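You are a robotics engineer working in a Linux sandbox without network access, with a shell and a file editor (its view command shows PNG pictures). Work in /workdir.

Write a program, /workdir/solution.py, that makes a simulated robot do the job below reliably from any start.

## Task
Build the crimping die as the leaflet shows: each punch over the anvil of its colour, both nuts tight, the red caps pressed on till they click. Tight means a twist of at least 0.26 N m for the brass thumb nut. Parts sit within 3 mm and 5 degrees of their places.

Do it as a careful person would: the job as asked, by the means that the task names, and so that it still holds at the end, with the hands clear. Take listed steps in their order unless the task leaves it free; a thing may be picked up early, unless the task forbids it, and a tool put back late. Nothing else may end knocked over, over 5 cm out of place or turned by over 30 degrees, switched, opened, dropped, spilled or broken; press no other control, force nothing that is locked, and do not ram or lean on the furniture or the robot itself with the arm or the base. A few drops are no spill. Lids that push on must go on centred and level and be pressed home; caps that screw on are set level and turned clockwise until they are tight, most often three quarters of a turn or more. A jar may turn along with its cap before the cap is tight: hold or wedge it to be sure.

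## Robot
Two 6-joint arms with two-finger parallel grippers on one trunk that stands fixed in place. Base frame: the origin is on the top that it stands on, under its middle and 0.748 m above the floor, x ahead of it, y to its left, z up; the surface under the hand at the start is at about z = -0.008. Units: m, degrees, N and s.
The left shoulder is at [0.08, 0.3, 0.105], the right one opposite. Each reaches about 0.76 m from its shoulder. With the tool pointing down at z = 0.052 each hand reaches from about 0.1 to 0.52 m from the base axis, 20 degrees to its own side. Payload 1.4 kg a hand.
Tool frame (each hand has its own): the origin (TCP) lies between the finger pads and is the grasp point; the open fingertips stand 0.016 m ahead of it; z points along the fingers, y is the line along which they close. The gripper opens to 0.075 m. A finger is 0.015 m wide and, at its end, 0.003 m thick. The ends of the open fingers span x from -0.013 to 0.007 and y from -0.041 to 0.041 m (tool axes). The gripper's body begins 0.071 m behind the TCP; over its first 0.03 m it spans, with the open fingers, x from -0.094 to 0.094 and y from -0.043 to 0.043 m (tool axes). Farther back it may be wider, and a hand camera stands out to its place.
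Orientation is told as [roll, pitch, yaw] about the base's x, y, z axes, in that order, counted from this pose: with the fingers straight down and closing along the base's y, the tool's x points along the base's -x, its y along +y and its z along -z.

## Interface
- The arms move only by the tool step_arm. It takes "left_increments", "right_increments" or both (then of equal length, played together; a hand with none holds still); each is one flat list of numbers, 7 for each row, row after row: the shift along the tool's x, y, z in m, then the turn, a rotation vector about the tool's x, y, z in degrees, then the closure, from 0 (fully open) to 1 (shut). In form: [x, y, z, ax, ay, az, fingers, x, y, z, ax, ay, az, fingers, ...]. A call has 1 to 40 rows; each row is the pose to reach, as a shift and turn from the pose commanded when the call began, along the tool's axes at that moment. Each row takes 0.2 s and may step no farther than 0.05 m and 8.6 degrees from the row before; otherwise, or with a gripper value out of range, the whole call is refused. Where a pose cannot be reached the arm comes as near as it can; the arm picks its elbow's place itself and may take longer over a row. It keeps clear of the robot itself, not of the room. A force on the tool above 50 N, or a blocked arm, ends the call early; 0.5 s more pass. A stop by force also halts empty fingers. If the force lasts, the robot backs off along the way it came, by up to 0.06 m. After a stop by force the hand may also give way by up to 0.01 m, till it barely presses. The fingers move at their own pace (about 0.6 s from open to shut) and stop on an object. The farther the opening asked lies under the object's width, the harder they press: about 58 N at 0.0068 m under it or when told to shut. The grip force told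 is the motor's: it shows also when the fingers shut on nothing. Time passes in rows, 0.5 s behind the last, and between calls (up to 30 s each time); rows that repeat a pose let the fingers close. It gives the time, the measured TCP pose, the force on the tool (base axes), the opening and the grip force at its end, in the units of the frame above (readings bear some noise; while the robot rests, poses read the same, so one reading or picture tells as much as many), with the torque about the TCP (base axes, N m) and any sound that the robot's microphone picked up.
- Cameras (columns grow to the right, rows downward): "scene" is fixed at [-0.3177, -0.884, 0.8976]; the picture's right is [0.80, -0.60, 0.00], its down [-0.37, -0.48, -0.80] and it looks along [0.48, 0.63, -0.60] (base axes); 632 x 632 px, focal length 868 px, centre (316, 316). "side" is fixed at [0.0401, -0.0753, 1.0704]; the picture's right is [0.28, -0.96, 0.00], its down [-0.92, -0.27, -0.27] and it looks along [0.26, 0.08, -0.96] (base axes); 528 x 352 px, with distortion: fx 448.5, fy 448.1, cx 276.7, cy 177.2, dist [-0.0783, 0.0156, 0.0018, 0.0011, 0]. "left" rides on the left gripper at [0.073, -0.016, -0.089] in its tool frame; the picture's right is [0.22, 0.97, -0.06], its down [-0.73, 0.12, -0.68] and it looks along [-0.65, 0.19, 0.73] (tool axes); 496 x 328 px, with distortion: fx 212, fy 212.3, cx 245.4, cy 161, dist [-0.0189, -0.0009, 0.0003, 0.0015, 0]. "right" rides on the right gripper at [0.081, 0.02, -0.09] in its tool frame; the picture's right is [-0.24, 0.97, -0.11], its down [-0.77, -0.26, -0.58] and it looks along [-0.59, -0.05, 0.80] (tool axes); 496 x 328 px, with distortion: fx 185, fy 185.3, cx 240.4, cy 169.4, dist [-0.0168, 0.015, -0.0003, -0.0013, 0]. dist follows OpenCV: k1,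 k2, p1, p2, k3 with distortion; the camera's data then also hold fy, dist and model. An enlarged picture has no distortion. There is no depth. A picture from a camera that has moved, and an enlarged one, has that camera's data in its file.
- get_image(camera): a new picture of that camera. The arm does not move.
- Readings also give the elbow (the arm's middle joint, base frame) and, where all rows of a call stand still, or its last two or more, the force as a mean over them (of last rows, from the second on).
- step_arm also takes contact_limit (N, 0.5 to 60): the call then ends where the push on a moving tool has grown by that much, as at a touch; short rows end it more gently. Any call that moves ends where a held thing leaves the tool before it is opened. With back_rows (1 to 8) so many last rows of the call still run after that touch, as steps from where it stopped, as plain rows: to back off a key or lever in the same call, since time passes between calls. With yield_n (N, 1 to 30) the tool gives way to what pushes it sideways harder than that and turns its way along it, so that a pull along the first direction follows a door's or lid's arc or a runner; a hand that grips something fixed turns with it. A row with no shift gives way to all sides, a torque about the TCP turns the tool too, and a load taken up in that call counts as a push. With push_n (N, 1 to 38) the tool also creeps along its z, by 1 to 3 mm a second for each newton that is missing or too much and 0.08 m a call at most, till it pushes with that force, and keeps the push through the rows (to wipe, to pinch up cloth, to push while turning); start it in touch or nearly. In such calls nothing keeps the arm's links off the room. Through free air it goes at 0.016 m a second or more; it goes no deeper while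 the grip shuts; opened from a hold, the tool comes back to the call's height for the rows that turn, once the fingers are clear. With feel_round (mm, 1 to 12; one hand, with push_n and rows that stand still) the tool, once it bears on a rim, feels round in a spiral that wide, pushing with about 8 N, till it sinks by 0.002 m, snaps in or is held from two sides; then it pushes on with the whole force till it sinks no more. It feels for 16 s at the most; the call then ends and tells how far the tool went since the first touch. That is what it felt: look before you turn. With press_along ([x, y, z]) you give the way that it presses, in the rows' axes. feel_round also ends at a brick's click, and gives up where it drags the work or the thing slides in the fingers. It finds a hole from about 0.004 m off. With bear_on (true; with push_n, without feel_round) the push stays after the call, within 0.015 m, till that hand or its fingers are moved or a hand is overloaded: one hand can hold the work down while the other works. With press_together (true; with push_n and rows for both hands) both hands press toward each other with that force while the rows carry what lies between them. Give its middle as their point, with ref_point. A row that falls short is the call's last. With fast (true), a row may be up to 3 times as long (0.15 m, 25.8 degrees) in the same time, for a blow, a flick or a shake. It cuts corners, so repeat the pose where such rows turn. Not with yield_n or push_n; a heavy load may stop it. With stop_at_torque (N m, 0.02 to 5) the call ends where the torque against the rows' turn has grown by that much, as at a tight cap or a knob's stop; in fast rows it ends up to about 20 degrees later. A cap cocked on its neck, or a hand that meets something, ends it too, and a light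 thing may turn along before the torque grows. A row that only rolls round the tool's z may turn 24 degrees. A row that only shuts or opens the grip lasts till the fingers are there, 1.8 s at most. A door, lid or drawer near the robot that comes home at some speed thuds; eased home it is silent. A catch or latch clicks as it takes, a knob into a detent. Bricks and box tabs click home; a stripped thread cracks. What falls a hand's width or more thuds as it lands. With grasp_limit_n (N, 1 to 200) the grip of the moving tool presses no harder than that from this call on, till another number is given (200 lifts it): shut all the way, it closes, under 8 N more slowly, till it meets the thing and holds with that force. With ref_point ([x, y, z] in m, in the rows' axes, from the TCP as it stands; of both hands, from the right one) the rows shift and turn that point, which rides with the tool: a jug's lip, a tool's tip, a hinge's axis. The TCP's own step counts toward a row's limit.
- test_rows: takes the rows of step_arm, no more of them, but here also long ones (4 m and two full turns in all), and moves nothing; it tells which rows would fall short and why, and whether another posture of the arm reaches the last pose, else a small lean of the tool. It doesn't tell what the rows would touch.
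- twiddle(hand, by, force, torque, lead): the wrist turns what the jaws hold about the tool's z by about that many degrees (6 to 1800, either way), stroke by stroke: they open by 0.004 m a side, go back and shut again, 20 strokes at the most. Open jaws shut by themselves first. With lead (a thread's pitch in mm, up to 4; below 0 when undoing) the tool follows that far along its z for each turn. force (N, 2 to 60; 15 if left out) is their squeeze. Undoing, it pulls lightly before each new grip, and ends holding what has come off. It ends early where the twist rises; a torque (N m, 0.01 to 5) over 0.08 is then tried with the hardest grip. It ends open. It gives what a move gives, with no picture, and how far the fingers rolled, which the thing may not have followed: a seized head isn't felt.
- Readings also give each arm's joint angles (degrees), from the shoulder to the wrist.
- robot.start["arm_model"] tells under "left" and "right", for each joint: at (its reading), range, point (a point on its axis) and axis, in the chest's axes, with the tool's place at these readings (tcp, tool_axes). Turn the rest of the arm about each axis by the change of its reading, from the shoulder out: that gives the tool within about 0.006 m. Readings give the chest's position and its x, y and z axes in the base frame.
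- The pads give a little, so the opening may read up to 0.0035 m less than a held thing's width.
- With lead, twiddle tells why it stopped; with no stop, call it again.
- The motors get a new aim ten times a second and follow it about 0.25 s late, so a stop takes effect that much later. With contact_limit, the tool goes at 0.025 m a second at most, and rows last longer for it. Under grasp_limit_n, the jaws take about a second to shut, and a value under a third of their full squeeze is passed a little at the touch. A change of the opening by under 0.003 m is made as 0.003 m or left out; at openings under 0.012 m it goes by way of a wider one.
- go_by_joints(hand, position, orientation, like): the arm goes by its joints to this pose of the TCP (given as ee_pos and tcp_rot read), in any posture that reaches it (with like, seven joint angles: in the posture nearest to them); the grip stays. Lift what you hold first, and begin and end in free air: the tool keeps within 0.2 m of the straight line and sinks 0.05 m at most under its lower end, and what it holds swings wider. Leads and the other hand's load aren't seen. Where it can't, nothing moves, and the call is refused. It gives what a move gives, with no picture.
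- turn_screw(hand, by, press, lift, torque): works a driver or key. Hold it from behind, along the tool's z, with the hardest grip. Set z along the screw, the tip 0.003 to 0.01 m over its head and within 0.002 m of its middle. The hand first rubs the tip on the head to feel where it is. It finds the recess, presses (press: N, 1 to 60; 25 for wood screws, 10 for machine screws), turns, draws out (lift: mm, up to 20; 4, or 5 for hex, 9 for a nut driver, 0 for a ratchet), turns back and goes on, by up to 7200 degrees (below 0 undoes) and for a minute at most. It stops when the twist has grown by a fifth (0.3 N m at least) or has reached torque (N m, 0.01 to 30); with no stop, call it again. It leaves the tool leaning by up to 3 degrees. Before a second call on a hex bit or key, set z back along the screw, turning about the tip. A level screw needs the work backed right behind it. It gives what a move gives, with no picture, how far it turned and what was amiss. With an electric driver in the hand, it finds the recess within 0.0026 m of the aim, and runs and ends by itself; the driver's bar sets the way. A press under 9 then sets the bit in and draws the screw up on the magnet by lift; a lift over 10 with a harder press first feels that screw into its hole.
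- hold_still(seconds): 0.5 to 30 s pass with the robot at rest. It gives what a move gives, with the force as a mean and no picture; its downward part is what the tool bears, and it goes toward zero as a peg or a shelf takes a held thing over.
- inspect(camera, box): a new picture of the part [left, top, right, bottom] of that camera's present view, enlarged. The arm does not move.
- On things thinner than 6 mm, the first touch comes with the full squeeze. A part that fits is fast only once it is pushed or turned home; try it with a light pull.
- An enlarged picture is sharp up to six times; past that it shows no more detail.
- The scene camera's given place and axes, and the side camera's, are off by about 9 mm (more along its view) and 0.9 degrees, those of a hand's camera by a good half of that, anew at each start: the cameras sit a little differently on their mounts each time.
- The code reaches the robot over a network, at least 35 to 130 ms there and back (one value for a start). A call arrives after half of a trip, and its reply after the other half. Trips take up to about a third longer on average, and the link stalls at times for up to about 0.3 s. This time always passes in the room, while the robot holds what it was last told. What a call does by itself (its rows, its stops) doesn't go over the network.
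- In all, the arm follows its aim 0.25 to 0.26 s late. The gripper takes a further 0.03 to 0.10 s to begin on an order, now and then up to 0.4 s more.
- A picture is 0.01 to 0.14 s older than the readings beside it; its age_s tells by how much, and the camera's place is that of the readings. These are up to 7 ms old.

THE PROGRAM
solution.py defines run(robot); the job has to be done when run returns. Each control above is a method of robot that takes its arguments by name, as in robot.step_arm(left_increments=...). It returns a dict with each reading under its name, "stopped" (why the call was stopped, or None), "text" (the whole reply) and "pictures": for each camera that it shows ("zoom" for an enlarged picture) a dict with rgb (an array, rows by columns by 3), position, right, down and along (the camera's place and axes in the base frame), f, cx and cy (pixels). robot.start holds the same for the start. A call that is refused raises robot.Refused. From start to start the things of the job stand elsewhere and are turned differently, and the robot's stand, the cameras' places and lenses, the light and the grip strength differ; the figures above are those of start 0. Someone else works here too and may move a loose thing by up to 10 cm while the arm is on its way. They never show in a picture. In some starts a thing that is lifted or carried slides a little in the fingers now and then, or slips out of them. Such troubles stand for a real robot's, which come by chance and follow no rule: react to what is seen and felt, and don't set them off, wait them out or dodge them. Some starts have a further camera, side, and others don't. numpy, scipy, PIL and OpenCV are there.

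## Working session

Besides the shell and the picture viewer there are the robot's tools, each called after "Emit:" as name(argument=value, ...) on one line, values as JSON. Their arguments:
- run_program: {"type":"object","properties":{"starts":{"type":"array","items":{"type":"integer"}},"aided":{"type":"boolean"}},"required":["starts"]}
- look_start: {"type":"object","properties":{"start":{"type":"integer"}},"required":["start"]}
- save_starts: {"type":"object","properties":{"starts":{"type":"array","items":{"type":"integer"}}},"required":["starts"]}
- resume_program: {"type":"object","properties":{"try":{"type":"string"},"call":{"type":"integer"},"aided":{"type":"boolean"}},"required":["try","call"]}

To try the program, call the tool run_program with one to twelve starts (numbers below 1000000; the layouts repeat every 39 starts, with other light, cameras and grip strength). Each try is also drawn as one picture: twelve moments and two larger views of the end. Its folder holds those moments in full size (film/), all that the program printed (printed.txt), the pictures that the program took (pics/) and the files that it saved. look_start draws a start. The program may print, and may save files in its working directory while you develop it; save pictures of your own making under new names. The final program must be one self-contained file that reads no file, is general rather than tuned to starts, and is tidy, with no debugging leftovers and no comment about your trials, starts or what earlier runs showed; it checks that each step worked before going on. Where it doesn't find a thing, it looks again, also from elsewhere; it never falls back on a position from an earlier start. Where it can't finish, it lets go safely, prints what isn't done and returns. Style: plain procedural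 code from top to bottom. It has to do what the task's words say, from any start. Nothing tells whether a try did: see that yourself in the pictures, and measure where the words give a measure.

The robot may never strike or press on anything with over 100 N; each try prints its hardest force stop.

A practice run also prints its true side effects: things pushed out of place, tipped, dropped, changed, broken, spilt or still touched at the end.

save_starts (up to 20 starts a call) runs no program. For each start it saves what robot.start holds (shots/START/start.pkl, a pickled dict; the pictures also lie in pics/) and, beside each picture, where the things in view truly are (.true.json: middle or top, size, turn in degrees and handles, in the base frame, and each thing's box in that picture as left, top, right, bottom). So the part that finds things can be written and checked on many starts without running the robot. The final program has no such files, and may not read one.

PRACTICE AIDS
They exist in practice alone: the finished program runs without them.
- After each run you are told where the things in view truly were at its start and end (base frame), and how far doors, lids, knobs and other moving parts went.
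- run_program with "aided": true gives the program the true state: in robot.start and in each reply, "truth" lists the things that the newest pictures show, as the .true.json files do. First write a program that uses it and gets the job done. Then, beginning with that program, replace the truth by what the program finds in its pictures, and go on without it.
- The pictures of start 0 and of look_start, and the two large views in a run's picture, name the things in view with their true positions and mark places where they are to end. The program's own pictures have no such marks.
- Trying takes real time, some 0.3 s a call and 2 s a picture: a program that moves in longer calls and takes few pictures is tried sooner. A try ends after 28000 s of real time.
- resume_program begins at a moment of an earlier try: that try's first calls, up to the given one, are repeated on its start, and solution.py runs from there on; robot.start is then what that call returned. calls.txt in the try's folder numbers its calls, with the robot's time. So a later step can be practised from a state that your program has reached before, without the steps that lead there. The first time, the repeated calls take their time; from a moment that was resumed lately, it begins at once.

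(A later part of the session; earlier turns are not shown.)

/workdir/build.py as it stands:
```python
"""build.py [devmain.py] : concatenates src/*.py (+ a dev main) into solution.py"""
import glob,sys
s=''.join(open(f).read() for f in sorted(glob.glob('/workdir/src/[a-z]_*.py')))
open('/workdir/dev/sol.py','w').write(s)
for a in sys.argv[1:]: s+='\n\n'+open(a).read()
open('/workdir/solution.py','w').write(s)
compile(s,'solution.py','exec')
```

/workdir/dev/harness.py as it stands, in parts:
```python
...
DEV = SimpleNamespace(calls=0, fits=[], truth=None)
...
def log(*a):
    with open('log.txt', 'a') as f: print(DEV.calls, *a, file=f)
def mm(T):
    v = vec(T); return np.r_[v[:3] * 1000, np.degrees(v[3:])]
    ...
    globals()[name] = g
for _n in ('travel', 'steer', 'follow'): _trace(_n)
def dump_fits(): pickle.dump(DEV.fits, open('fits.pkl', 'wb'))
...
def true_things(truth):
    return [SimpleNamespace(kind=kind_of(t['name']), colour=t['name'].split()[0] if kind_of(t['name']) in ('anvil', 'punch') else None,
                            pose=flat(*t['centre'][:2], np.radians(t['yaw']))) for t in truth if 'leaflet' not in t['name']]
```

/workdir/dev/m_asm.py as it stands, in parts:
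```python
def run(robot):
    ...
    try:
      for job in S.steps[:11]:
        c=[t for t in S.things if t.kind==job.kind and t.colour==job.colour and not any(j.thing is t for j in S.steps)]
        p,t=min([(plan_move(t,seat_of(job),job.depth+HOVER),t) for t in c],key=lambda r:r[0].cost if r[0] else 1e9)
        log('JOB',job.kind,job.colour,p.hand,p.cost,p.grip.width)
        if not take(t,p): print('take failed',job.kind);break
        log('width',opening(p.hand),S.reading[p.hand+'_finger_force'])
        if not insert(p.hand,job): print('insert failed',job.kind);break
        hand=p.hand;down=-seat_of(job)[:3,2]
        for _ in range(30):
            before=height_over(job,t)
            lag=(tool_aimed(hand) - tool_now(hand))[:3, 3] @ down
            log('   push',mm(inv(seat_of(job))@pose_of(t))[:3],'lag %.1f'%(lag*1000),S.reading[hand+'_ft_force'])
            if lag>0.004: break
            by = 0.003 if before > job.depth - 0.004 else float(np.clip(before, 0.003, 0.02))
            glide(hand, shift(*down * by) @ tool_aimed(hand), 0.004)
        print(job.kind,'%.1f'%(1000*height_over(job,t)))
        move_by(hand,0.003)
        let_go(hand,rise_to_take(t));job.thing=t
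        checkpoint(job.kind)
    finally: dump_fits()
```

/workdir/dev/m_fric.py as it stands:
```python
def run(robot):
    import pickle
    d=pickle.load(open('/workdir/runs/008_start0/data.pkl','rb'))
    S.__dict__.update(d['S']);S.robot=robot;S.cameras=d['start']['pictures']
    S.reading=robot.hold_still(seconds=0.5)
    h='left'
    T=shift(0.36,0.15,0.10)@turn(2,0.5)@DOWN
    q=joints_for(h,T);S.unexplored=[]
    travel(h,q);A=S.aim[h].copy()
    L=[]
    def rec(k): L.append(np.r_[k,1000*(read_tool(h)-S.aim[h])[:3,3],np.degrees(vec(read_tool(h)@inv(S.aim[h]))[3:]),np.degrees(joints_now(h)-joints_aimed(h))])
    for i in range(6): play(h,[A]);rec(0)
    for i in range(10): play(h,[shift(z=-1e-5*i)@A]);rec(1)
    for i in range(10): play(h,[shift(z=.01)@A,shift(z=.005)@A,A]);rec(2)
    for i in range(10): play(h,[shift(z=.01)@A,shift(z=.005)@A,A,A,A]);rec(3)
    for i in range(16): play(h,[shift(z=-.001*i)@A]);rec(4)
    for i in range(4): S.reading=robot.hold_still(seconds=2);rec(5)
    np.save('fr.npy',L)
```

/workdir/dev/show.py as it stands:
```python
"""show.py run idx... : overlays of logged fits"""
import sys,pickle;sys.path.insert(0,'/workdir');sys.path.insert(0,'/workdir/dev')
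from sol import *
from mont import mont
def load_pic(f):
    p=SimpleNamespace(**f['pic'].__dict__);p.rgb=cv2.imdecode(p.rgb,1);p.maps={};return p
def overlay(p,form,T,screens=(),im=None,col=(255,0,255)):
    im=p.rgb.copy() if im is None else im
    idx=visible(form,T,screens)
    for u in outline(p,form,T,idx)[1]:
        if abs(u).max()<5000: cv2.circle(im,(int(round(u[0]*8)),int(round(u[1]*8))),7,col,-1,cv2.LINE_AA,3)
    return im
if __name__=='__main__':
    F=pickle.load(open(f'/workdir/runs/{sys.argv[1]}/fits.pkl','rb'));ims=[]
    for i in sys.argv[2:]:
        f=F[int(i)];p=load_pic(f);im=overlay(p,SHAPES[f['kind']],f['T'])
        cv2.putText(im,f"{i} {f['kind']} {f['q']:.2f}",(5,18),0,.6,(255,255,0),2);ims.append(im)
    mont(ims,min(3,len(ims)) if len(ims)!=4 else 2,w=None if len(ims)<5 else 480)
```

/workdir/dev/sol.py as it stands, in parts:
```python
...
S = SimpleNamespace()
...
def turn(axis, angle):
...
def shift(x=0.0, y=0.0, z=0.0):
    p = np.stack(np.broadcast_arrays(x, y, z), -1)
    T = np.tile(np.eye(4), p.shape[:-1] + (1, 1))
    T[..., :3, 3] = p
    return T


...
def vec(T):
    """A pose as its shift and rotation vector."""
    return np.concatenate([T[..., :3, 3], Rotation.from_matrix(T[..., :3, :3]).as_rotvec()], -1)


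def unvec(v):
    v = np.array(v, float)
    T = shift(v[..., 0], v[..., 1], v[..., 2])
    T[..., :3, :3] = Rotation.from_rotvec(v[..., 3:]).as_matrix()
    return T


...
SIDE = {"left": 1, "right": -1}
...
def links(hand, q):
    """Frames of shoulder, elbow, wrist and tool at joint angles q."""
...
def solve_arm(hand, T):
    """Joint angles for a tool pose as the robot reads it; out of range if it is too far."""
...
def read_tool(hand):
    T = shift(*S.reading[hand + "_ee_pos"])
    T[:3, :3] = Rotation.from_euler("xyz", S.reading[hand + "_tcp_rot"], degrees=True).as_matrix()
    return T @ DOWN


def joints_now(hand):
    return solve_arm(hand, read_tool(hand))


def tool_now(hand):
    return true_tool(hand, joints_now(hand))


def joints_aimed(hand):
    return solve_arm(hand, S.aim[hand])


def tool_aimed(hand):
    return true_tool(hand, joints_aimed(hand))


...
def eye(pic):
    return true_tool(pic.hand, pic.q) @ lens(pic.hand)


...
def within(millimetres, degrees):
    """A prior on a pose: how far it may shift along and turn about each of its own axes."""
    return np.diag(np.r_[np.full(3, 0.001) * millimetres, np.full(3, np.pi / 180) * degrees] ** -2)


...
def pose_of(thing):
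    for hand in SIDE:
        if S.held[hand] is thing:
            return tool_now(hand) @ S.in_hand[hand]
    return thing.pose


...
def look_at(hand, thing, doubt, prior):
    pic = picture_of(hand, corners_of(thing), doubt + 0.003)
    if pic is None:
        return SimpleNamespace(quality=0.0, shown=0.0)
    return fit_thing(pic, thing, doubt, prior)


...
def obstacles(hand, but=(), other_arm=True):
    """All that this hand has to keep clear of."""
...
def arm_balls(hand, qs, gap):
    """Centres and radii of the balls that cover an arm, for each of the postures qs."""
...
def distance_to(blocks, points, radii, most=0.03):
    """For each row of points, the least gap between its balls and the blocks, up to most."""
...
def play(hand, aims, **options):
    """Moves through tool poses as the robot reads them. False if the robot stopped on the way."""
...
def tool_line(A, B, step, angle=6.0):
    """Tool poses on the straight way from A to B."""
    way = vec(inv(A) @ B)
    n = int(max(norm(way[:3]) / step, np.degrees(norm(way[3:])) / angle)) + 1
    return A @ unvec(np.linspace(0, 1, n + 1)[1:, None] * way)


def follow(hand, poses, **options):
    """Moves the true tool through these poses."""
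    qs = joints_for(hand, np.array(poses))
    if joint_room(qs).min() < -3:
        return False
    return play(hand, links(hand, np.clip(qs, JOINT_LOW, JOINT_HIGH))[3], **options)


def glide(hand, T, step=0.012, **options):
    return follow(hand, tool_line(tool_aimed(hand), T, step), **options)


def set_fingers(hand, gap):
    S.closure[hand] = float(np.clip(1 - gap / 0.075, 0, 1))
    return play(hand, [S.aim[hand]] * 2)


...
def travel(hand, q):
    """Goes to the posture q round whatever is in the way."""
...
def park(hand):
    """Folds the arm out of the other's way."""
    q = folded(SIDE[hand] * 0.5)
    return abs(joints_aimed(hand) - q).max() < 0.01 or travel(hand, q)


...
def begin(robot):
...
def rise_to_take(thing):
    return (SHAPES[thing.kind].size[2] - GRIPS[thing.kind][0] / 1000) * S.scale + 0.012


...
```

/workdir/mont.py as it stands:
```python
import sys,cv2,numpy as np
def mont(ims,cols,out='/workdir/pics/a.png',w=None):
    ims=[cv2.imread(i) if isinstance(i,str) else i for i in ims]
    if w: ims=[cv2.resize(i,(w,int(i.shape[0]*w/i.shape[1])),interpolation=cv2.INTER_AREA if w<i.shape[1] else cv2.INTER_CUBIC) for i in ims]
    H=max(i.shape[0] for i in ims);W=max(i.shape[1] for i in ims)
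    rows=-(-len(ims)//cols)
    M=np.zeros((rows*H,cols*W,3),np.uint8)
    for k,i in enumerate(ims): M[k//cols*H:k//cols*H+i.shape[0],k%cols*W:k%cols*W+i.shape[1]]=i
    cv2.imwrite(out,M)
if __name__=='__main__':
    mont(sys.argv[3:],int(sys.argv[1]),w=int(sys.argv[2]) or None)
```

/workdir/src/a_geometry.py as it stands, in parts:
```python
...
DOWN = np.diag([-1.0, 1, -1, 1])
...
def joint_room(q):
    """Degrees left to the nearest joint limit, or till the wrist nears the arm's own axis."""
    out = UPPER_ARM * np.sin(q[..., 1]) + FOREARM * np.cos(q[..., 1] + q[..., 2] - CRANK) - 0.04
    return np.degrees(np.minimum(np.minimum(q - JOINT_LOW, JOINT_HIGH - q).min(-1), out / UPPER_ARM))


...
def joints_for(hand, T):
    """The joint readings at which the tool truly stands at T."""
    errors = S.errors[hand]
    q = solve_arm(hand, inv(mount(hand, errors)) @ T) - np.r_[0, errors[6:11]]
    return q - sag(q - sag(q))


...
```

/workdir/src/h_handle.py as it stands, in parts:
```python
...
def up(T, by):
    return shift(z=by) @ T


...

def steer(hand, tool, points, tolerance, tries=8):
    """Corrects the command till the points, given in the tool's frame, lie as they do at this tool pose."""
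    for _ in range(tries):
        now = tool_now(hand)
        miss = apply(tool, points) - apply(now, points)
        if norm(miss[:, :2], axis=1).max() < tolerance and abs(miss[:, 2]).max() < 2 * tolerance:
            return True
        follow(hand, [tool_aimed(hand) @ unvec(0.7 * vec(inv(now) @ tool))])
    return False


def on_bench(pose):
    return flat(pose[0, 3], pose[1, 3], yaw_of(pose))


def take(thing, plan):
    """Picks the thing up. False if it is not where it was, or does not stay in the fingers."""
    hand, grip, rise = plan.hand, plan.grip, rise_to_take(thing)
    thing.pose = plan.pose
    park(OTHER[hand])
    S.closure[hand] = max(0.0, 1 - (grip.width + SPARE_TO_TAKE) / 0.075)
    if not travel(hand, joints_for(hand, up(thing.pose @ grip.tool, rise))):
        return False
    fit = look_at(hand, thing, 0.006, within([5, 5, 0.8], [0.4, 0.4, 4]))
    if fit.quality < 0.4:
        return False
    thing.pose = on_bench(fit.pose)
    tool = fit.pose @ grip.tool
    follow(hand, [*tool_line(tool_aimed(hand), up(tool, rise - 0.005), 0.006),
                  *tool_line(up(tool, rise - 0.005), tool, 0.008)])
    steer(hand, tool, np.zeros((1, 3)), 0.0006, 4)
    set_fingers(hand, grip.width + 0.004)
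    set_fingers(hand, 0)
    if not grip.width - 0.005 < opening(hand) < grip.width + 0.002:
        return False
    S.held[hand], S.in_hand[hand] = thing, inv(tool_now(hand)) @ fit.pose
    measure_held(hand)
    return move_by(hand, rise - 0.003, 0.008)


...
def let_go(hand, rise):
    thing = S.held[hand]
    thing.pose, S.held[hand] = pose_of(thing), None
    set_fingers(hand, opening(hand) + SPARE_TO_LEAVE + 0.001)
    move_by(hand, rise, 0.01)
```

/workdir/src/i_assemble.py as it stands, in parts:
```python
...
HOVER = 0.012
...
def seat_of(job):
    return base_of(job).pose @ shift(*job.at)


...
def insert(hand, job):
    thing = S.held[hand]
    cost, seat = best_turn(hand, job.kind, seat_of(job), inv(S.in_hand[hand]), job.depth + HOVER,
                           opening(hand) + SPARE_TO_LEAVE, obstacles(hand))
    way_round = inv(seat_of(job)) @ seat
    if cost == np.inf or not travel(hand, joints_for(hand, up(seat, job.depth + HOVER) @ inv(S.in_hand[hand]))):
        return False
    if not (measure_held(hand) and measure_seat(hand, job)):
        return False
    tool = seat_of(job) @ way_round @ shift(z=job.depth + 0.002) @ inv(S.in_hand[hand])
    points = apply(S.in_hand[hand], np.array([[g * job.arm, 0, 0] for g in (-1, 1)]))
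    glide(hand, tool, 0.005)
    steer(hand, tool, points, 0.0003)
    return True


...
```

```bash
cd /workdir && python3 -c "
import numpy as np
L=np.load('runs/012_start0/fr.npy')
for r in L: print(int(r[0]),*['%.1f'%v for v in r[1:7]],'|',*['%.1f'%v for v in r[7:]])"
```

```text
0 0.7 0.5 0.9 -0.3 -0.2 0.1 | 0.2 -0.2 0.1 -0.2 -0.2 -0.1
0 0.7 0.5 0.9 -0.3 -0.2 0.1 | 0.2 -0.2 0.1 -0.2 -0.2 -0.1
0 0.7 0.5 0.9 -0.3 -0.2 0.1 | 0.2 -0.2 0.1 -0.2 -0.2 -0.1
0 0.7 0.5 0.9 -0.3 -0.2 0.1 | 0.2 -0.2 0.1 -0.2 -0.2 -0.1
0 0.7 0.5 0.9 -0.3 -0.2 0.1 | 0.2 -0.2 0.1 -0.2 -0.2 -0.1
0 0.7 0.5 0.9 -0.3 -0.2 0.1 | 0.2 -0.2 0.1 -0.2 -0.2 -0.1
1 0.7 0.5 0.9 -0.3 -0.2 0.1 | 0.2 -0.2 0.1 -0.2 -0.2 -0.1
1 0.7 0.5 1.0 -0.3 -0.2 0.1 | 0.2 -0.2 0.1 -0.2 -0.2 -0.1
1 0.7 0.5 1.0 -0.3 -0.2 0.1 | 0.2 -0.2 0.1 -0.2 -0.2 -0.1
1 0.7 0.5 1.0 -0.3 -0.2 0.1 | 0.2 -0.2 0.1 -0.2 -0.2 -0.1
1 0.7 0.5 1.0 -0.3 -0.2 0.1 | 0.2 -0.2 0.1 -0.2 -0.2 -0.1
1 0.7 0.5 1.0 -0.3 -0.2 0.1 | 0.2 -0.2 0.1 -0.2 -0.2 -0.1
1 0.7 0.5 1.0 -0.3 -0.2 0.1 | 0.2 -0.2 0.1 -0.2 -0.2 -0.1
1 0.7 0.5 1.0 -0.3 -0.2 0.1 | 0.2 -0.2 0.1 -0.2 -0.2 -0.1
1 0.7 0.5 1.0 -0.3 -0.2 0.1 | 0.2 -0.2 0.1 -0.2 -0.2 -0.1
1 0.7 0.5 1.0 -0.3 -0.2 0.1 | 0.2 -0.2 0.1 -0.2 -0.2 -0.1
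2 1.0 0.1 2.1 -0.3 -0.2 0.1 | 0.2 -0.2 -0.3 0.1 -0.2 -0.1
2 1.0 -0.0 1.8 -0.3 -0.3 0.1 | 0.1 -0.2 -0.2 -0.0 -0.2 -0.0
2 0.3 -0.0 0.8 -0.2 -0.2 0.1 | 0.1 -0.2 0.1 -0.1 -0.2 0.0
2 0.9 0.5 1.4 -0.3 -0.2 0.2 | 0.2 -0.2 -0.1 -0.1 -0.2 -0.0
2 1.3 0.3 1.2 -0.4 -0.3 0.3 | 0.2 -0.2 0.0 -0.2 -0.2 0.1
2 1.1 0.7 1.0 -0.3 -0.2 0.3 | 0.3 -0.2 -0.0 -0.1 -0.2 0.0
2 1.0 -0.1 1.7 -0.3 -0.2 0.2 | 0.2 -0.1 -0.2 0.0 -0.2 0.0
2 0.6 -0.0 1.0 -0.3 -0.1 0.2 | 0.2 -0.1 -0.1 0.0 -0.2 0.0
2 0.3 0.4 0.4 -0.3 -0.1 0.2 | 0.2 -0.2 0.1 -0.1 -0.2 0.0
2 0.8 0.3 1.0 -0.2 -0.2 0.2 | 0.2 -0.1 -0.1 -0.0 -0.2 0.0
3 0.3 0.7 0.6 -0.3 -0.1 0.2 | 0.2 -0.2 0.1 -0.1 -0.2 -0.0
3 0.5 0.6 0.7 -0.2 -0.2 0.2 | 0.2 -0.2 0.1 -0.1 -0.2 -0.0
3 1.1 -0.2 2.1 -0.3 -0.2 0.1 | 0.1 -0.1 -0.4 0.1 -0.2 -0.0
3 0.8 -0.0 1.4 -0.3 -0.2 0.2 | 0.2 -0.2 -0.1 -0.0 -0.2 0.0
3 0.9 -0.2 0.9 -0.3 -0.2 0.1 | 0.1 -0.1 -0.1 -0.1 -0.2 -0.0
3 1.0 0.3 0.7 -0.2 -0.2 0.2 | 0.2 -0.1 -0.1 -0.1 -0.2 0.0
3 1.1 0.5 1.1 -0.3 -0.2 0.2 | 0.3 -0.2 -0.1 -0.1 -0.2 -0.1
3 0.3 0.2 0.0 -0.3 -0.1 0.2 | 0.2 -0.2 0.2 -0.2 -0.2 0.0
3 0.8 0.1 0.4 -0.2 -0.2 0.2 | 0.1 -0.1 0.0 -0.2 -0.2 0.1
3 0.3 0.9 0.6 -0.2 -0.0 0.2 | 0.2 -0.2 0.1 -0.0 -0.2 -0.0
4 0.3 0.9 0.6 -0.2 -0.0 0.2 | 0.2 -0.2 0.1 -0.0 -0.2 -0.0
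4 0.3 0.6 1.1 -0.3 -0.1 0.2 | 0.2 -0.2 0.0 0.0 -0.2 -0.0
4 0.8 0.1 0.9 -0.3 -0.1 0.1 | 0.2 -0.0 -0.2 0.0 -0.2 -0.1
4 0.8 0.2 0.9 -0.3 -0.2 0.1 | 0.2 -0.2 0.0 -0.2 -0.2 -0.1
4 1.0 -0.0 1.5 -0.3 -0.2 0.1 | 0.2 -0.1 -0.2 -0.0 -0.2 -0.1
4 1.3 -0.1 2.4 -0.4 -0.3 0.1 | 0.2 -0.2 -0.3 0.0 -0.2 -0.1
4 0.9 0.3 1.1 -0.3 -0.2 0.2 | 0.2 -0.2 -0.0 -0.1 -0.2 -0.0
4 1.0 0.1 2.1 -0.3 -0.3 0.1 | 0.1 -0.2 -0.2 0.0 -0.2 -0.1
4 0.5 0.1 1.1 -0.3 -0.2 0.1 | 0.2 -0.3 0.1 -0.1 -0.2 -0.1
4 0.7 0.1 1.1 -0.3 -0.1 0.1 | 0.2 -0.1 -0.2 0.1 -0.2 -0.1
4 1.1 0.2 1.7 -0.3 -0.2 0.2 | 0.2 -0.2 -0.2 0.0 -0.2 -0.0
4 1.2 -0.2 2.3 -0.3 -0.2 0.1 | 0.1 -0.1 -0.4 0.2 -0.2 -0.1
4 0.5 0.4 1.0 -0.2 -0.2 0.1 | 0.2 -0.2 0.0 -0.1 -0.2 -0.1
4 1.3 0.5 1.9 -0.4 -0.3 0.2 | 0.3 -0.3 -0.1 -0.1 -0.2 -0.1
4 1.3 -0.0 2.5 -0.4 -0.3 0.1 | 0.2 -0.3 -0.3 0.1 -0.2 -0.1
4 1.4 -0.2 1.8 -0.2 -0.2 0.1 | 0.1 0.0 -0.4 0.2 -0.2 -0.0
5 1.5 -0.3 1.7 -0.2 -0.2 0.1 | 0.1 0.0 -0.5 0.2 -0.2 -0.0
5 1.5 -0.3 1.7 -0.2 -0.2 0.1 | 0.1 0.0 -0.5 0.2 -0.2 -0.0
5 1.5 -0.3 1.7 -0.2 -0.2 0.1 | 0.1 0.0 -0.5 0.2 -0.2 -0.0
5 1.5 -0.3 1.7 -0.2 -0.2 0.1 | 0.1 0.0 -0.5 0.2 -0.2 -0.0
```

View /workdir/pics/a.png

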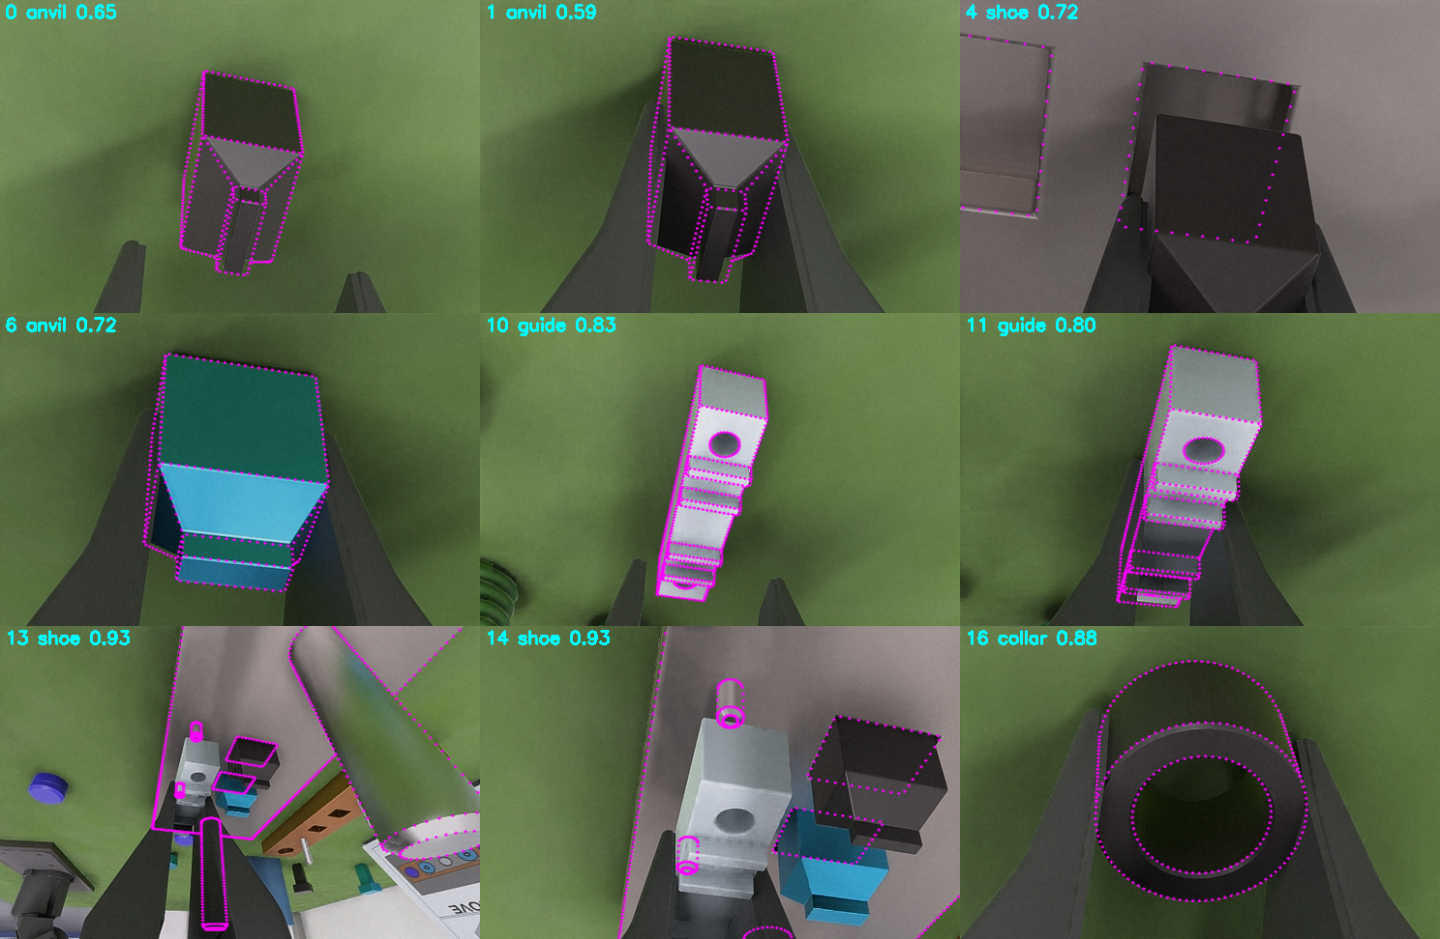

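```bash
cd /workdir && sed -i 's/ims.append(im)$/ims.append(im[...,::-1].copy())/' dev/show.py && python3 - <<'E'
p='dev/m_fric.py';s=open(p).read()
a=s.index("    for i in range(6)");b=s.index("    np.save")
s=s[:a]+'''    play(h,[shift(z=-.005)@A])
    for k,v in enumerate((.05,.1,.2,.34,.5)):
        for i in range(7): play(h,shift(z=-v*.001*np.arange(1,round(1/v)+1))@S.aim[h]);rec(k)
'''+s[b:]
open(p,'w').write(s)
E
python3 build.py dev/m_fric.py
```

```text
(no output)
```

Emit:
resume_program(try="008_start0", call=239, aided=true)

```text
start 0: the program ran to its end; ended at 244 s after 38 calls; force stops 0; side effects: none; picture: runs/013_start0/film.png
truly, at the start (base frame, m): die shoe middle [0.282, -0.013, 0.043], turned -95.0 degrees; black anvil middle [0.314, 0.403, 0.008], turned -134.0 degrees; black punch middle [0.437, -0.226, 0.013], turned 137.0 degrees; gold anvil middle [0.374, 0.22, 0.008], turned -53.0 degrees; gold punch middle [0.535, -0.215, 0.013], turned -7.0 degrees; white terminal guide middle [0.308, 0.192, 0.001], turned -68.0 degrees; stop collar middle [0.141, 0.14, 0.001], turned 162.0 degrees; green die spring middle [0.238, 0.181, 0.009], turned 164.0 degrees; stop collar middle [0.177, 0.069, 0.001], turned -36.0 degrees; green die spring middle [0.27, 0.114, 0.009], turned 8.0 degrees; blue punch plate middle [0.383, -0.074, 0.013], turned 84.0 degrees; clamp bridge middle [0.371, -0.415, 0.006], turned -62.0 degrees; brass thumb nut middle [0.321, 0.114, 0.001], turned -58.0 degrees; red pillar cap middle [0.144, -0.069, -0.001], turned 71.0 degrees; brass thumb nut middle [0.242, -0.207, 0.001], turned -78.0 degrees; red pillar cap middle [0.259, -0.137, -0.001], turned 137.0 degrees
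truly, at the end (base frame, m): die shoe middle [0.282, -0.013, 0.043], turned -95.0 degrees; black anvil middle [0.314, 0.403, 0.008], turned -134.0 degrees; black punch middle [0.437, -0.226, 0.013], turned 137.0 degrees; gold anvil middle [0.374, 0.22, 0.008], turned -53.0 degrees; gold punch middle [0.535, -0.215, 0.013], turned -7.0 degrees; white terminal guide middle [0.308, 0.192, 0.001], turned -68.0 degrees; stop collar middle [0.141, 0.14, 0.001], turned 162.0 degrees; green die spring middle [0.238, 0.181, 0.009], turned 164.0 degrees; stop collar middle [0.177, 0.069, 0.001], turned -36.0 degrees; green die spring middle [0.27, 0.114, 0.009], turned 8.0 degrees; blue punch plate middle [0.383, -0.074, 0.013], turned 84.0 degrees; clamp bridge middle [0.371, -0.415, 0.006], turned -62.0 degrees; brass thumb nut middle [0.321, 0.114, 0.001], turned -58.0 degrees; red pillar cap middle [0.144, -0.069, -0.001], turned 71.0 degrees; brass thumb nut middle [0.242, -0.207, 0.001], turned -78.0 degrees; red pillar cap middle [0.259, -0.137, -0.001], turned 137.0 degrees
```

```bash
cd /workdir && python3 -c "
import numpy as np
L=np.load('runs/013_start0/fr.npy')
for k in range(5): print(k,*[' '.join('%.1f'%v for v in r[1:4])+' |' for r in L[L[:,0]==k]])"
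```

```text
0 0.6 -0.4 0.7 | 0.5 -0.0 1.3 | 0.8 -0.5 1.4 | 0.6 -0.5 1.3 | 0.1 -0.3 1.1 | 0.1 -0.2 1.0 | 0.9 -0.8 1.9 |
1 1.0 -0.7 2.0 | 1.2 -0.0 1.6 | -0.0 -0.5 0.5 | 0.7 -0.4 1.1 | 1.0 -0.8 1.9 | 0.2 -0.6 1.2 | 1.1 -1.0 1.4 |
2 1.0 -0.6 1.9 | 1.2 -0.7 1.3 | 1.2 -0.7 2.3 | 1.7 -1.5 2.6 | 1.5 -0.8 1.9 | 1.2 -0.7 2.2 | 1.4 -1.3 2.4 |
3 1.2 -0.8 1.7 | 1.6 -0.8 2.6 | 1.2 -0.9 1.5 | 1.9 -1.4 1.8 | 1.5 -0.8 1.8 | 1.4 -1.1 1.0 | 1.7 -1.5 2.0 |
4 2.1 -1.5 1.9 | 2.3 -1.6 1.3 | 2.6 -1.8 1.6 | 2.5 -1.4 1.5 | 1.8 -1.7 2.2 | 1.9 -1.9 1.5 | 1.4 -1.2 1.7 |
```

```bash
cd /workdir && python3 - <<'E'
p='src/h_handle.py';s=open(p).read()
a=s.index("def steer(");b=s.index("def on_bench")
s=s[:a]+'''def close_in(hand, poses):
    """Goes through the tool poses one by one and learns from the readings how far
    the command has to lead the tool. Gives that lead, in the tool's frame."""
    lead = vec(inv(tool_now(hand)) @ tool_aimed(hand))
    for n, pose in enumerate(poses):
        glide(hand, pose @ unvec(lead), 0.006)
        lead += vec(inv(tool_now(hand)) @ pose) / (1.2 + 0.45 * n)
    return unvec(np.clip(lead, -np.repeat([0.005, 0.03], 3), np.repeat([0.005, 0.03], 3)))


def stir(hand, pose, radius):
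    """Rubs round in a spiral about a commanded pose, so that a part finds its way in."""
    t = np.linspace(0, 1, 17)[1:]
    r, a = radius * np.minimum(1, np.minimum(3 * t, 6 - 6 * t)), 4 * np.pi * t + S.random.uniform(0, 7)
    return follow(hand, shift(r * np.cos(a), r * np.sin(a)) @ pose @ turn(2, 4 * r * np.sin(1.5 * a)))


'''+s[b:]
s=s.replace('''    follow(hand, [*tool_line(tool_aimed(hand), up(tool, rise - 0.005), 0.006),
                  *tool_line(up(tool, rise - 0.005), tool, 0.008)])
    steer(hand, tool, np.zeros((1, 3)), 0.0006, 4)
''','''    close_in(hand, up(tool, np.array([rise - 0.005, 0.006, 0.002, 0])))
''')
open(p,'w').write(s)
p='src/i_assemble.py';s=open(p).read()
a=s.index("    tool = seat_of(job) @ way_round @ shift(z=job.depth + 0.002)")
s=s[:a]+'''    over = seat_of(job) @ way_round
    lead = close_in(hand, over @ shift(z=job.depth + np.array([9, 7, 5, 3.5, 2]) / 1000) @ inv(S.in_hand[hand]))
    job.command = lambda height: over @ shift(z=height) @ inv(S.in_hand[hand]) @ lead
    return True


def sink_to(hand, job, height, beyond):
    """Lowers the held part till it is no higher over its seat than this, stirring where it is caught."""
    for radius in (0, 0.002, 0.003, 0.0045):
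        for _ in range(8):
            before = height_over(job, S.held[hand])
            aim = max(height - beyond, before - 0.02)
            glide(hand, job.command(aim), 0.002 if before - aim < 0.01 else 0.004)
            now = height_over(job, S.held[hand])
            if now < height:
                return True
            if now > aim + 0.005 or aim == height - beyond:
                break
        if radius:
            glide(hand, job.command(now - 0.002 - radius / 2), 0.004)
            stir(hand, tool_aimed(hand), radius)
    return height_over(job, S.held[hand]) < height
'''
open(p,'w').write(s)
p='dev/m_asm.py';s=open(p).read()
a=s.index("        hand=p.hand;down");b=s.index("        checkpoint")
s=s[:a]+'''        hand=p.hand
        ok=sink_to(hand,job,job.depth-0.0025,0.002) and sink_to(hand,job,0.0015,0.004)
        print(job.kind,ok,'%.1f'%(1000*height_over(job,t)));job.command=None
        if not ok: break
        let_go(hand,max(job.depth+HOVER,rise_to_take(t)));job.thing=t
        look_at(hand,t,0.002,within(2,2));log('   seat',mm(inv(seat_of(job))@t.pose))
'''+s[b:]
open(p,'w').write(s)
p='dev/harness.py';s=open(p).read()
s=s.replace("('travel', 'steer', 'follow')","('travel', 'follow')")
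s+='''_ho = height_over
def height_over(job, thing):
    h = [k for k in SIDE if S.held[k] is thing]
    if h and DEV.__dict__.get('last') != DEV.calls: log('   at', mm(inv(seat_of(job)) @ pose_of(thing))[:3], 'lag %.1f' % (1000 * (tool_now(h[0]) - tool_aimed(h[0]))[2, 3]), S.reading[h[0] + '_ft_force'])
    DEV.last = DEV.calls
    return _ho(job, thing)
_stir = stir
def stir(hand, pose, radius):
    log('   STIR', radius); return _stir(hand, pose, radius)
'''
open(p,'w').write(s)
E
sed -i 's/    for radius in (0, 0.002, 0.003, 0.0045):/    for radius in (0.002, 0.003, 0.0045, 0):/' src/i_assemble.py
python3 build.py dev/harness.py dev/m_asm.py
```

```text
(no output)
```

Emit:
resume_program(try="008_start0", call=239, aided=true)

```text
start 0: the program ran to its end; ended at 254 s after 81 calls; force stops 0; side effects: die guide is still touched; picture: runs/014_start0/film.png
truly, at the start (base frame, m): die shoe middle [0.282, -0.013, 0.043], turned -95.0 degrees; black anvil middle [0.314, 0.403, 0.008], turned -134.0 degrees; black punch middle [0.437, -0.226, 0.013], turned 137.0 degrees; gold anvil middle [0.374, 0.22, 0.008], turned -53.0 degrees; gold punch middle [0.535, -0.215, 0.013], turned -7.0 degrees; white terminal guide middle [0.308, 0.192, 0.001], turned -68.0 degrees; stop collar middle [0.141, 0.14, 0.001], turned 162.0 degrees; green die spring middle [0.238, 0.181, 0.009], turned 164.0 degrees; stop collar middle [0.177, 0.069, 0.001], turned -36.0 degrees; green die spring middle [0.27, 0.114, 0.009], turned 8.0 degrees; blue punch plate middle [0.383, -0.074, 0.013], turned 84.0 degrees; clamp bridge middle [0.371, -0.415, 0.006], turned -62.0 degrees; brass thumb nut middle [0.321, 0.114, 0.001], turned -58.0 degrees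; red pillar cap middle [0.144, -0.069, -0.001], turned 71.0 degrees; brass thumb nut middle [0.242, -0.207, 0.001], turned -78.0 degrees; red pillar cap middle [0.259, -0.137, -0.001], turned 137.0 degrees
truly, at the end (base frame, m): die shoe middle [0.282, -0.013, 0.043], turned -95.0 degrees; black anvil middle [0.284, 0.001, 0.02], turned -95.0 degrees; black punch middle [0.437, -0.226, 0.013], turned 137.0 degrees; gold anvil middle [0.281, -0.027, 0.02], turned -96.0 degrees; gold punch middle [0.535, -0.215, 0.013], turned -7.0 degrees; white terminal guide middle [0.251, -0.013, 0.031], turned -95.0 degrees; stop collar middle [0.141, 0.14, 0.001], turned 162.0 degrees; green die spring middle [0.238, 0.181, 0.009], turned 164.0 degrees; stop collar middle [0.177, 0.069, 0.001], turned -36.0 degrees; green die spring middle [0.27, 0.114, 0.009], turned 8.0 degrees; blue punch plate middle [0.383, -0.074, 0.013], turned 84.0 degrees; clamp bridge middle [0.371, -0.415, 0.006], turned -62.0 degrees; brass thumb nut middle [0.321, 0.114, 0.001], turned -58.0 degrees; red pillar cap middle [0.144, -0.069, -0.001], turned 71.0 degrees; brass thumb nut middle [0.242, -0.207, 0.001], turned -78.0 degrees; red pillar cap middle [0.259, -0.137, -0.001], turned 137.0 degrees
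anvil True -1.1
anvil True 0.0
guide False 9.1
```

```bash
cd /workdir && cat runs/014_start0/log.txt | cut -c1-150 | sed 's/  */ /g' | tail -120
```

```text
240 JOB anvil black left 1.4473988828472357 0.016377401747939464
242 fit#0 anvil q 0.64 shown 1.00 [-1.72 2.53 0.19 -0.26 0.43 -0.56]
249 fit#1 anvil held q 0.60 shown 0.71 [-0.13 -0.01 -0.86 -0.54 -1.4 -0.74]
250 width 0.0155 58.3
252 fit#2 anvil held q 0.57 shown 0.71 [ 0.12 0.53 0.65 1.82 -0.68 -0.35]
253 fit#3 shoe q 0.89 shown 0.86 [ 0.02 -0.29 1.17 0.04 -0.07 -0.13]
254 fit#4 shoe q 0.63 shown 0.05 [ 0.15 -0.02 -0.06 -0.01 -0. -0.01]
259 at [-0.31 -0.02 10.5 ] lag 0.8 [0.6, -0.2, -0.2]
260 at [0.13 1.19 5.35] lag 2.3 [-0.6, 0.4, 0.0]
261 at [-0.36 1.16 -1.07] lag 2.1 [0.5, -0.8, 1.3]
264 fit#5 anvil q 0.51 shown 0.67 [ 0.61 -1.41 0.39 -0.1 -0.64 0.67]
264 seat [-0.36 1.16 -1.07 0.2 -0.2 -0.01]
264 CHECKPOINT anvil
264 JOB anvil gold left 2.347398625232412 0.02251892740341676
266 fit#6 anvil q 0.94 shown 1.00 [ 1.85 0.77 0.35 0.18 -0.64 -0.46]
273 fit#7 anvil held q 0.74 shown 0.71 [ 1.69 -1.01 0.88 -0.25 -2.22 -0.15]
274 width 0.0216 57.9
276 fit#8 anvil held q 0.80 shown 0.65 [ 0.47 0.56 -0.76 0.75 0.84 0.71]
277 fit#9 shoe q 0.92 shown 0.64 [-0.18 1. 0.86 0.15 -0.05 0.1 ]
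278 fit#10 shoe q 0.75 shown 0.12 [ 0.23 -0.06 0.09 -0.03 -0.03 0. ]
283 at [-0.22 0.06 10.49] lag -1.6 [3.4, -4.5, 0.2]
284 at [1.35 0.51 6.53] lag 1.0 [-2.7, 3.6, -0.9]
285 STIR 0.002
286 at [1.57 0. 2.1 ] lag -3.3 [-3.6, 3.3, -2.8]
287 at [1.23 0.48 2.3 ] lag -3.3 [-0.7, 0.2, -1.5]
288 at [1.49 0.76 0.04] lag 0.7 [1.1, -1.9, 1.0]
291 fit#11 anvil q 0.82 shown 0.76 [-1.57 -0.21 0.12 -0.05 0.04 -0.86]
291 seat [ 1.49 0.76 0.04 0.15 -0.68 0.18]
291 CHECKPOINT anvil
291 JOB guide None left 2.964287622938828 0.01433022652944703
293 fit#12 guide q 0.83 shown 1.00 [ 1.39 0.67 -0.3 0.16 -0.44 -0.6 ]
300 fit#13 guide held q 0.78 shown 0.67 [ 0.29 0.25 0.39 0.07 -0.49 -0.37]
301 width 0.0133 58.4
303 fit#14 guide held q 0.71 shown 0.69 [-0.5 -0.09 0.2 0.45 0.38 -0.2 ]
304 fit#15 shoe q 0.91 shown 0.38 [ 0.72 -0.33 1.66 0.2 -0.2 -0.05]
305 fit#16 shoe q 0.81 shown 0.13 [ 0.09 0.06 -0.05 -0.02 -0. 0.05]
310 at [ 0.8 1.66 13.33] lag 2.1 [-0.1, 0.4, 0.8]
311 at [1.03 1.55 8.73] lag 4.8 [1.2, -1.9, 3.4]
312 STIR 0.002
313 at [1.54 2.05 8.62] lag 3.6 [-0.1, 0.0, 1.9]
314 at [2.13 2.11 8.31] lag 4.3 [-0.4, 0.7, 1.3]
315 STIR 0.003
316 at [1.82 2.48 8.44] lag 4.3 [-2.2, 3.4, -0.9]
317 at [2.05 2.12 8.43] lag 4.4 [-1.3, 1.5, 0.8]
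318 STIR 0.0045
319 at [3.61 1.76 8.85] lag 5.4 [-2.9, 5.4, 1.7]
320 at [3.27 2.24 9.06] lag 5.0 [-0.8, 0.7, 1.1]
```

```bash
cd /workdir && cat > dev/m_fric.py <<'E'
def run(robot):
    import pickle
    d=pickle.load(open('/workdir/runs/008_start0/data.pkl','rb'))
    S.__dict__.update(d['S']);S.robot=robot;S.cameras=d['start']['pictures']
    S.reading=robot.hold_still(seconds=0.5)
    h='left'
    q=pickle.load(open('/workdir/runs/014_start0/fits.pkl','rb'))[15]['pic'].q
    S.unexplored=[];print(np.degrees(q).round())
    A=shift(z=0.02)@links(h,q)[3]
    print(travel(h,solve_arm(h,A)))
    L=[]
    def rec(k): L.append(np.r_[k,1000*(read_tool(h)-S.aim[h])[:3,3],np.degrees(joints_now(h)-joints_aimed(h)),np.degrees(joints_aimed(h)-q)[1:4]])
    rec(0)
    for i in range(1,15): play(h,[shift(z=-.002*i)@A]);rec(1)
    for i in range(5): play(h,[A,shift(z=-.01)@A,shift(z=-.02)@A]);rec(2)
    for i in range(5): play(h,[shift(0,-.005,0)@A,shift(0,-.0025,-.01)@A,shift(z=-.02)@A]);rec(3)
    for i in range(5): play(h,[shift(0,.005,0)@A,shift(0,.0025,-.01)@A,shift(z=-.02)@A]);rec(4)
    np.save('fr.npy',L)
E
python3 build.py dev/m_fric.py
```

```text
(no output)
```

Emit:
resume_program(try="008_start0", call=239)

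```text
start 0: the program ran to its end; ended at 197 s after 31 calls; force stops 0; side effects: none; picture: runs/015_start0/film.png
truly, at the start (base frame, m): die shoe middle [0.282, -0.013, 0.043], turned -95.0 degrees; black anvil middle [0.314, 0.403, 0.008], turned -134.0 degrees; black punch middle [0.437, -0.226, 0.013], turned 137.0 degrees; gold anvil middle [0.374, 0.22, 0.008], turned -53.0 degrees; gold punch middle [0.535, -0.215, 0.013], turned -7.0 degrees; white terminal guide middle [0.308, 0.192, 0.001], turned -68.0 degrees; stop collar middle [0.141, 0.14, 0.001], turned 162.0 degrees; green die spring middle [0.238, 0.181, 0.009], turned 164.0 degrees; stop collar middle [0.177, 0.069, 0.001], turned -36.0 degrees; green die spring middle [0.27, 0.114, 0.009], turned 8.0 degrees; blue punch plate middle [0.383, -0.074, 0.013], turned 84.0 degrees; clamp bridge middle [0.371, -0.415, 0.006], turned -62.0 degrees; brass thumb nut middle [0.321, 0.114, 0.001], turned -58.0 degrees; red pillar cap middle [0.144, -0.069, -0.001], turned 71.0 degrees; brass thumb nut middle [0.242, -0.207, 0.001], turned -78.0 degrees; red pillar cap middle [0.259, -0.137, -0.001], turned 137.0 degrees
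truly, at the end (base frame, m): die shoe middle [0.282, -0.013, 0.043], turned -95.0 degrees; black anvil middle [0.314, 0.403, 0.008], turned -134.0 degrees; black punch middle [0.437, -0.226, 0.013], turned 137.0 degrees; gold anvil middle [0.374, 0.22, 0.008], turned -53.0 degrees; gold punch middle [0.535, -0.215, 0.013], turned -7.0 degrees; white terminal guide middle [0.308, 0.192, 0.001], turned -68.0 degrees; stop collar middle [0.141, 0.14, 0.001], turned 162.0 degrees; green die spring middle [0.238, 0.181, 0.009], turned 164.0 degrees; stop collar middle [0.177, 0.069, 0.001], turned -36.0 degrees; green die spring middle [0.27, 0.114, 0.009], turned 8.0 degrees; blue punch plate middle [0.383, -0.074, 0.013], turned 84.0 degrees; clamp bridge middle [0.371, -0.415, 0.006], turned -62.0 degrees; brass thumb nut middle [0.321, 0.114, 0.001], turned -58.0 degrees; red pillar cap middle [0.144, -0.069, -0.001], turned 71.0 degrees; brass thumb nut middle [0.242, -0.207, 0.001], turned -78.0 degrees; red pillar cap middle [0.259, -0.137, -0.001], turned 137.0 degrees
[-59.  20.  96.  54.  -6. -40.]
True
```

```bash
cd /workdir && python3 -c "
import numpy as np
L=np.load('runs/015_start0/fr.npy')
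for r in L: print(int(r[0]),*['%.1f'%v for v in r[1:4]],'|',*['%.1f'%v for v in r[4:10]],'|',*['%.1f'%v for v in r[10:]])"
```

```text
0 2.2 1.6 2.4 | 0.4 -0.3 -0.1 0.3 0.0 -0.4 | -0.8 -3.5 4.3
1 1.5 1.5 2.2 | 0.3 -0.3 -0.1 0.3 0.1 -0.2 | -0.7 -3.2 3.9
1 1.6 0.7 2.8 | 0.2 -0.3 -0.2 0.3 0.1 -0.3 | -0.7 -2.8 3.5
1 1.2 0.1 2.5 | 0.1 -0.2 -0.4 0.3 0.1 -0.2 | -0.6 -2.4 3.0
1 1.3 0.8 2.0 | 0.2 -0.2 -0.2 0.3 0.1 -0.2 | -0.5 -2.1 2.6
1 1.2 1.1 2.0 | 0.2 -0.3 -0.0 0.1 0.1 -0.2 | -0.4 -1.7 2.2
1 1.3 0.5 2.4 | 0.2 -0.2 -0.2 0.3 0.1 -0.1 | -0.4 -1.4 1.7
1 1.1 0.5 3.0 | 0.1 -0.3 -0.3 0.4 0.0 -0.2 | -0.3 -1.0 1.3
1 0.8 0.3 1.9 | 0.1 -0.2 -0.1 0.2 0.1 -0.2 | -0.2 -0.7 0.9
1 0.8 1.1 1.1 | 0.1 -0.3 0.1 0.0 0.1 -0.1 | -0.1 -0.3 0.4
1 0.7 0.2 2.3 | 0.1 -0.3 -0.2 0.2 0.1 -0.1 | -0.0 0.0 0.0
1 0.8 0.8 1.2 | 0.1 -0.3 0.1 -0.0 0.1 -0.2 | 0.1 0.3 -0.4
1 0.6 0.6 2.6 | 0.1 -0.5 0.1 0.1 0.1 -0.1 | 0.2 0.7 -0.9
1 0.9 0.4 2.4 | 0.1 -0.4 0.0 0.1 0.1 -0.2 | 0.3 1.0 -1.3
1 0.6 0.7 2.3 | 0.1 -0.5 0.1 0.0 0.1 -0.1 | 0.4 1.3 -1.7
2 0.7 0.2 3.2 | 0.1 -0.4 -0.2 0.2 0.1 -0.1 | -0.0 0.0 0.0
2 0.9 1.0 2.6 | 0.2 -0.5 0.1 0.1 0.1 -0.1 | -0.0 0.0 0.0
2 0.9 0.5 2.5 | 0.1 -0.4 0.0 0.1 0.1 -0.2 | -0.0 0.0 0.0
2 1.3 -0.2 2.5 | 0.1 -0.2 -0.2 0.1 0.1 -0.2 | -0.0 0.0 0.0
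2 0.4 0.3 1.6 | 0.0 -0.3 0.1 -0.0 0.1 -0.1 | -0.0 0.0 0.0
3 0.4 0.1 1.2 | -0.0 -0.1 -0.1 0.1 0.1 -0.1 | -0.0 0.0 0.0
3 0.2 0.9 -0.5 | 0.1 -0.2 0.4 -0.2 0.1 -0.1 | -0.0 0.0 0.0
3 0.4 0.4 0.4 | 0.0 -0.1 0.1 0.0 0.1 -0.1 | -0.0 0.0 0.0
3 0.5 0.2 0.2 | 0.0 0.0 -0.1 0.1 0.1 -0.1 | -0.0 0.0 0.0
3 0.4 0.4 0.6 | 0.1 0.0 -0.2 0.2 0.0 -0.2 | -0.0 0.0 0.0
4 1.0 0.4 1.8 | 0.1 -0.3 -0.0 0.1 0.1 -0.3 | -0.0 0.0 0.0
4 1.2 0.2 1.3 | 0.1 -0.3 0.1 -0.1 0.0 -0.3 | -0.0 0.0 0.0
4 0.7 0.6 1.5 | 0.1 -0.4 0.2 -0.1 0.1 -0.3 | -0.0 0.0 0.0
4 0.9 1.3 1.2 | 0.2 -0.4 0.2 -0.0 0.0 -0.4 | -0.0 0.0 0.0
4 1.6 0.2 1.5 | 0.2 -0.2 -0.1 0.0 0.1 -0.3 | -0.0 0.0 0.0
```

```bash
cd /workdir && cat > dev/m_fric.py <<'E'
def run(robot):
    import pickle
    begin(robot);S.unexplored=[]
    S.things=true_things(robot.start['truth'])
    L=[]
    for h in SIDE:
        set_fingers(h,0)
        n=0
        for k in range(300):
            x,y=S.random.uniform([.15,-.25],[.42,.25]);T=shift(x,y+.3*SIDE[h],0.03)@turn(2,S.random.uniform(-1.5,1.5))@DOWN@turn(1,-.3*n)
            q=joints_for(h,T)
            if joint_room(q)<8 or distance_to(obstacles(h),*arm_balls(h,q[None],0),0.06)[0]<0.05 or not travel(h,q): continue
            A=S.aim[h].copy()
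            for dz in (.01,.02,.03,.04,.05,.04,.03,.02,0):
                ok=play(h,[shift(z=-dz)@A]*3)
                L.append(dict(h=h,q=joints_now(h),qc=joints_aimed(h),F=S.reading[h+'_mean force'],M=S.reading[h+'_ft_torque'],dz=dz,ok=ok,z=read_tool(h)[2,3]))
            n+=1
            if n==2: break
        park(h)
    pickle.dump(L,open('L.pkl','wb'))
E
python3 build.py dev/harness.py dev/m_fric.py
cat >> src/a_geometry.py <<'E'


def jacobian(hand, q):
    """How the tool shifts and turns, in the base's axes, with each joint."""
    T, moved = links(hand, q)[3], links(hand, q + 1e-5 * np.eye(6))[3]
    return np.c_[(moved - T)[:, :3, 3], vec(moved @ inv(T))[:, 3:]].T / 1e-5
E
python3 build.py dev/harness.py dev/m_fric.py
```

```text
(no output)
```

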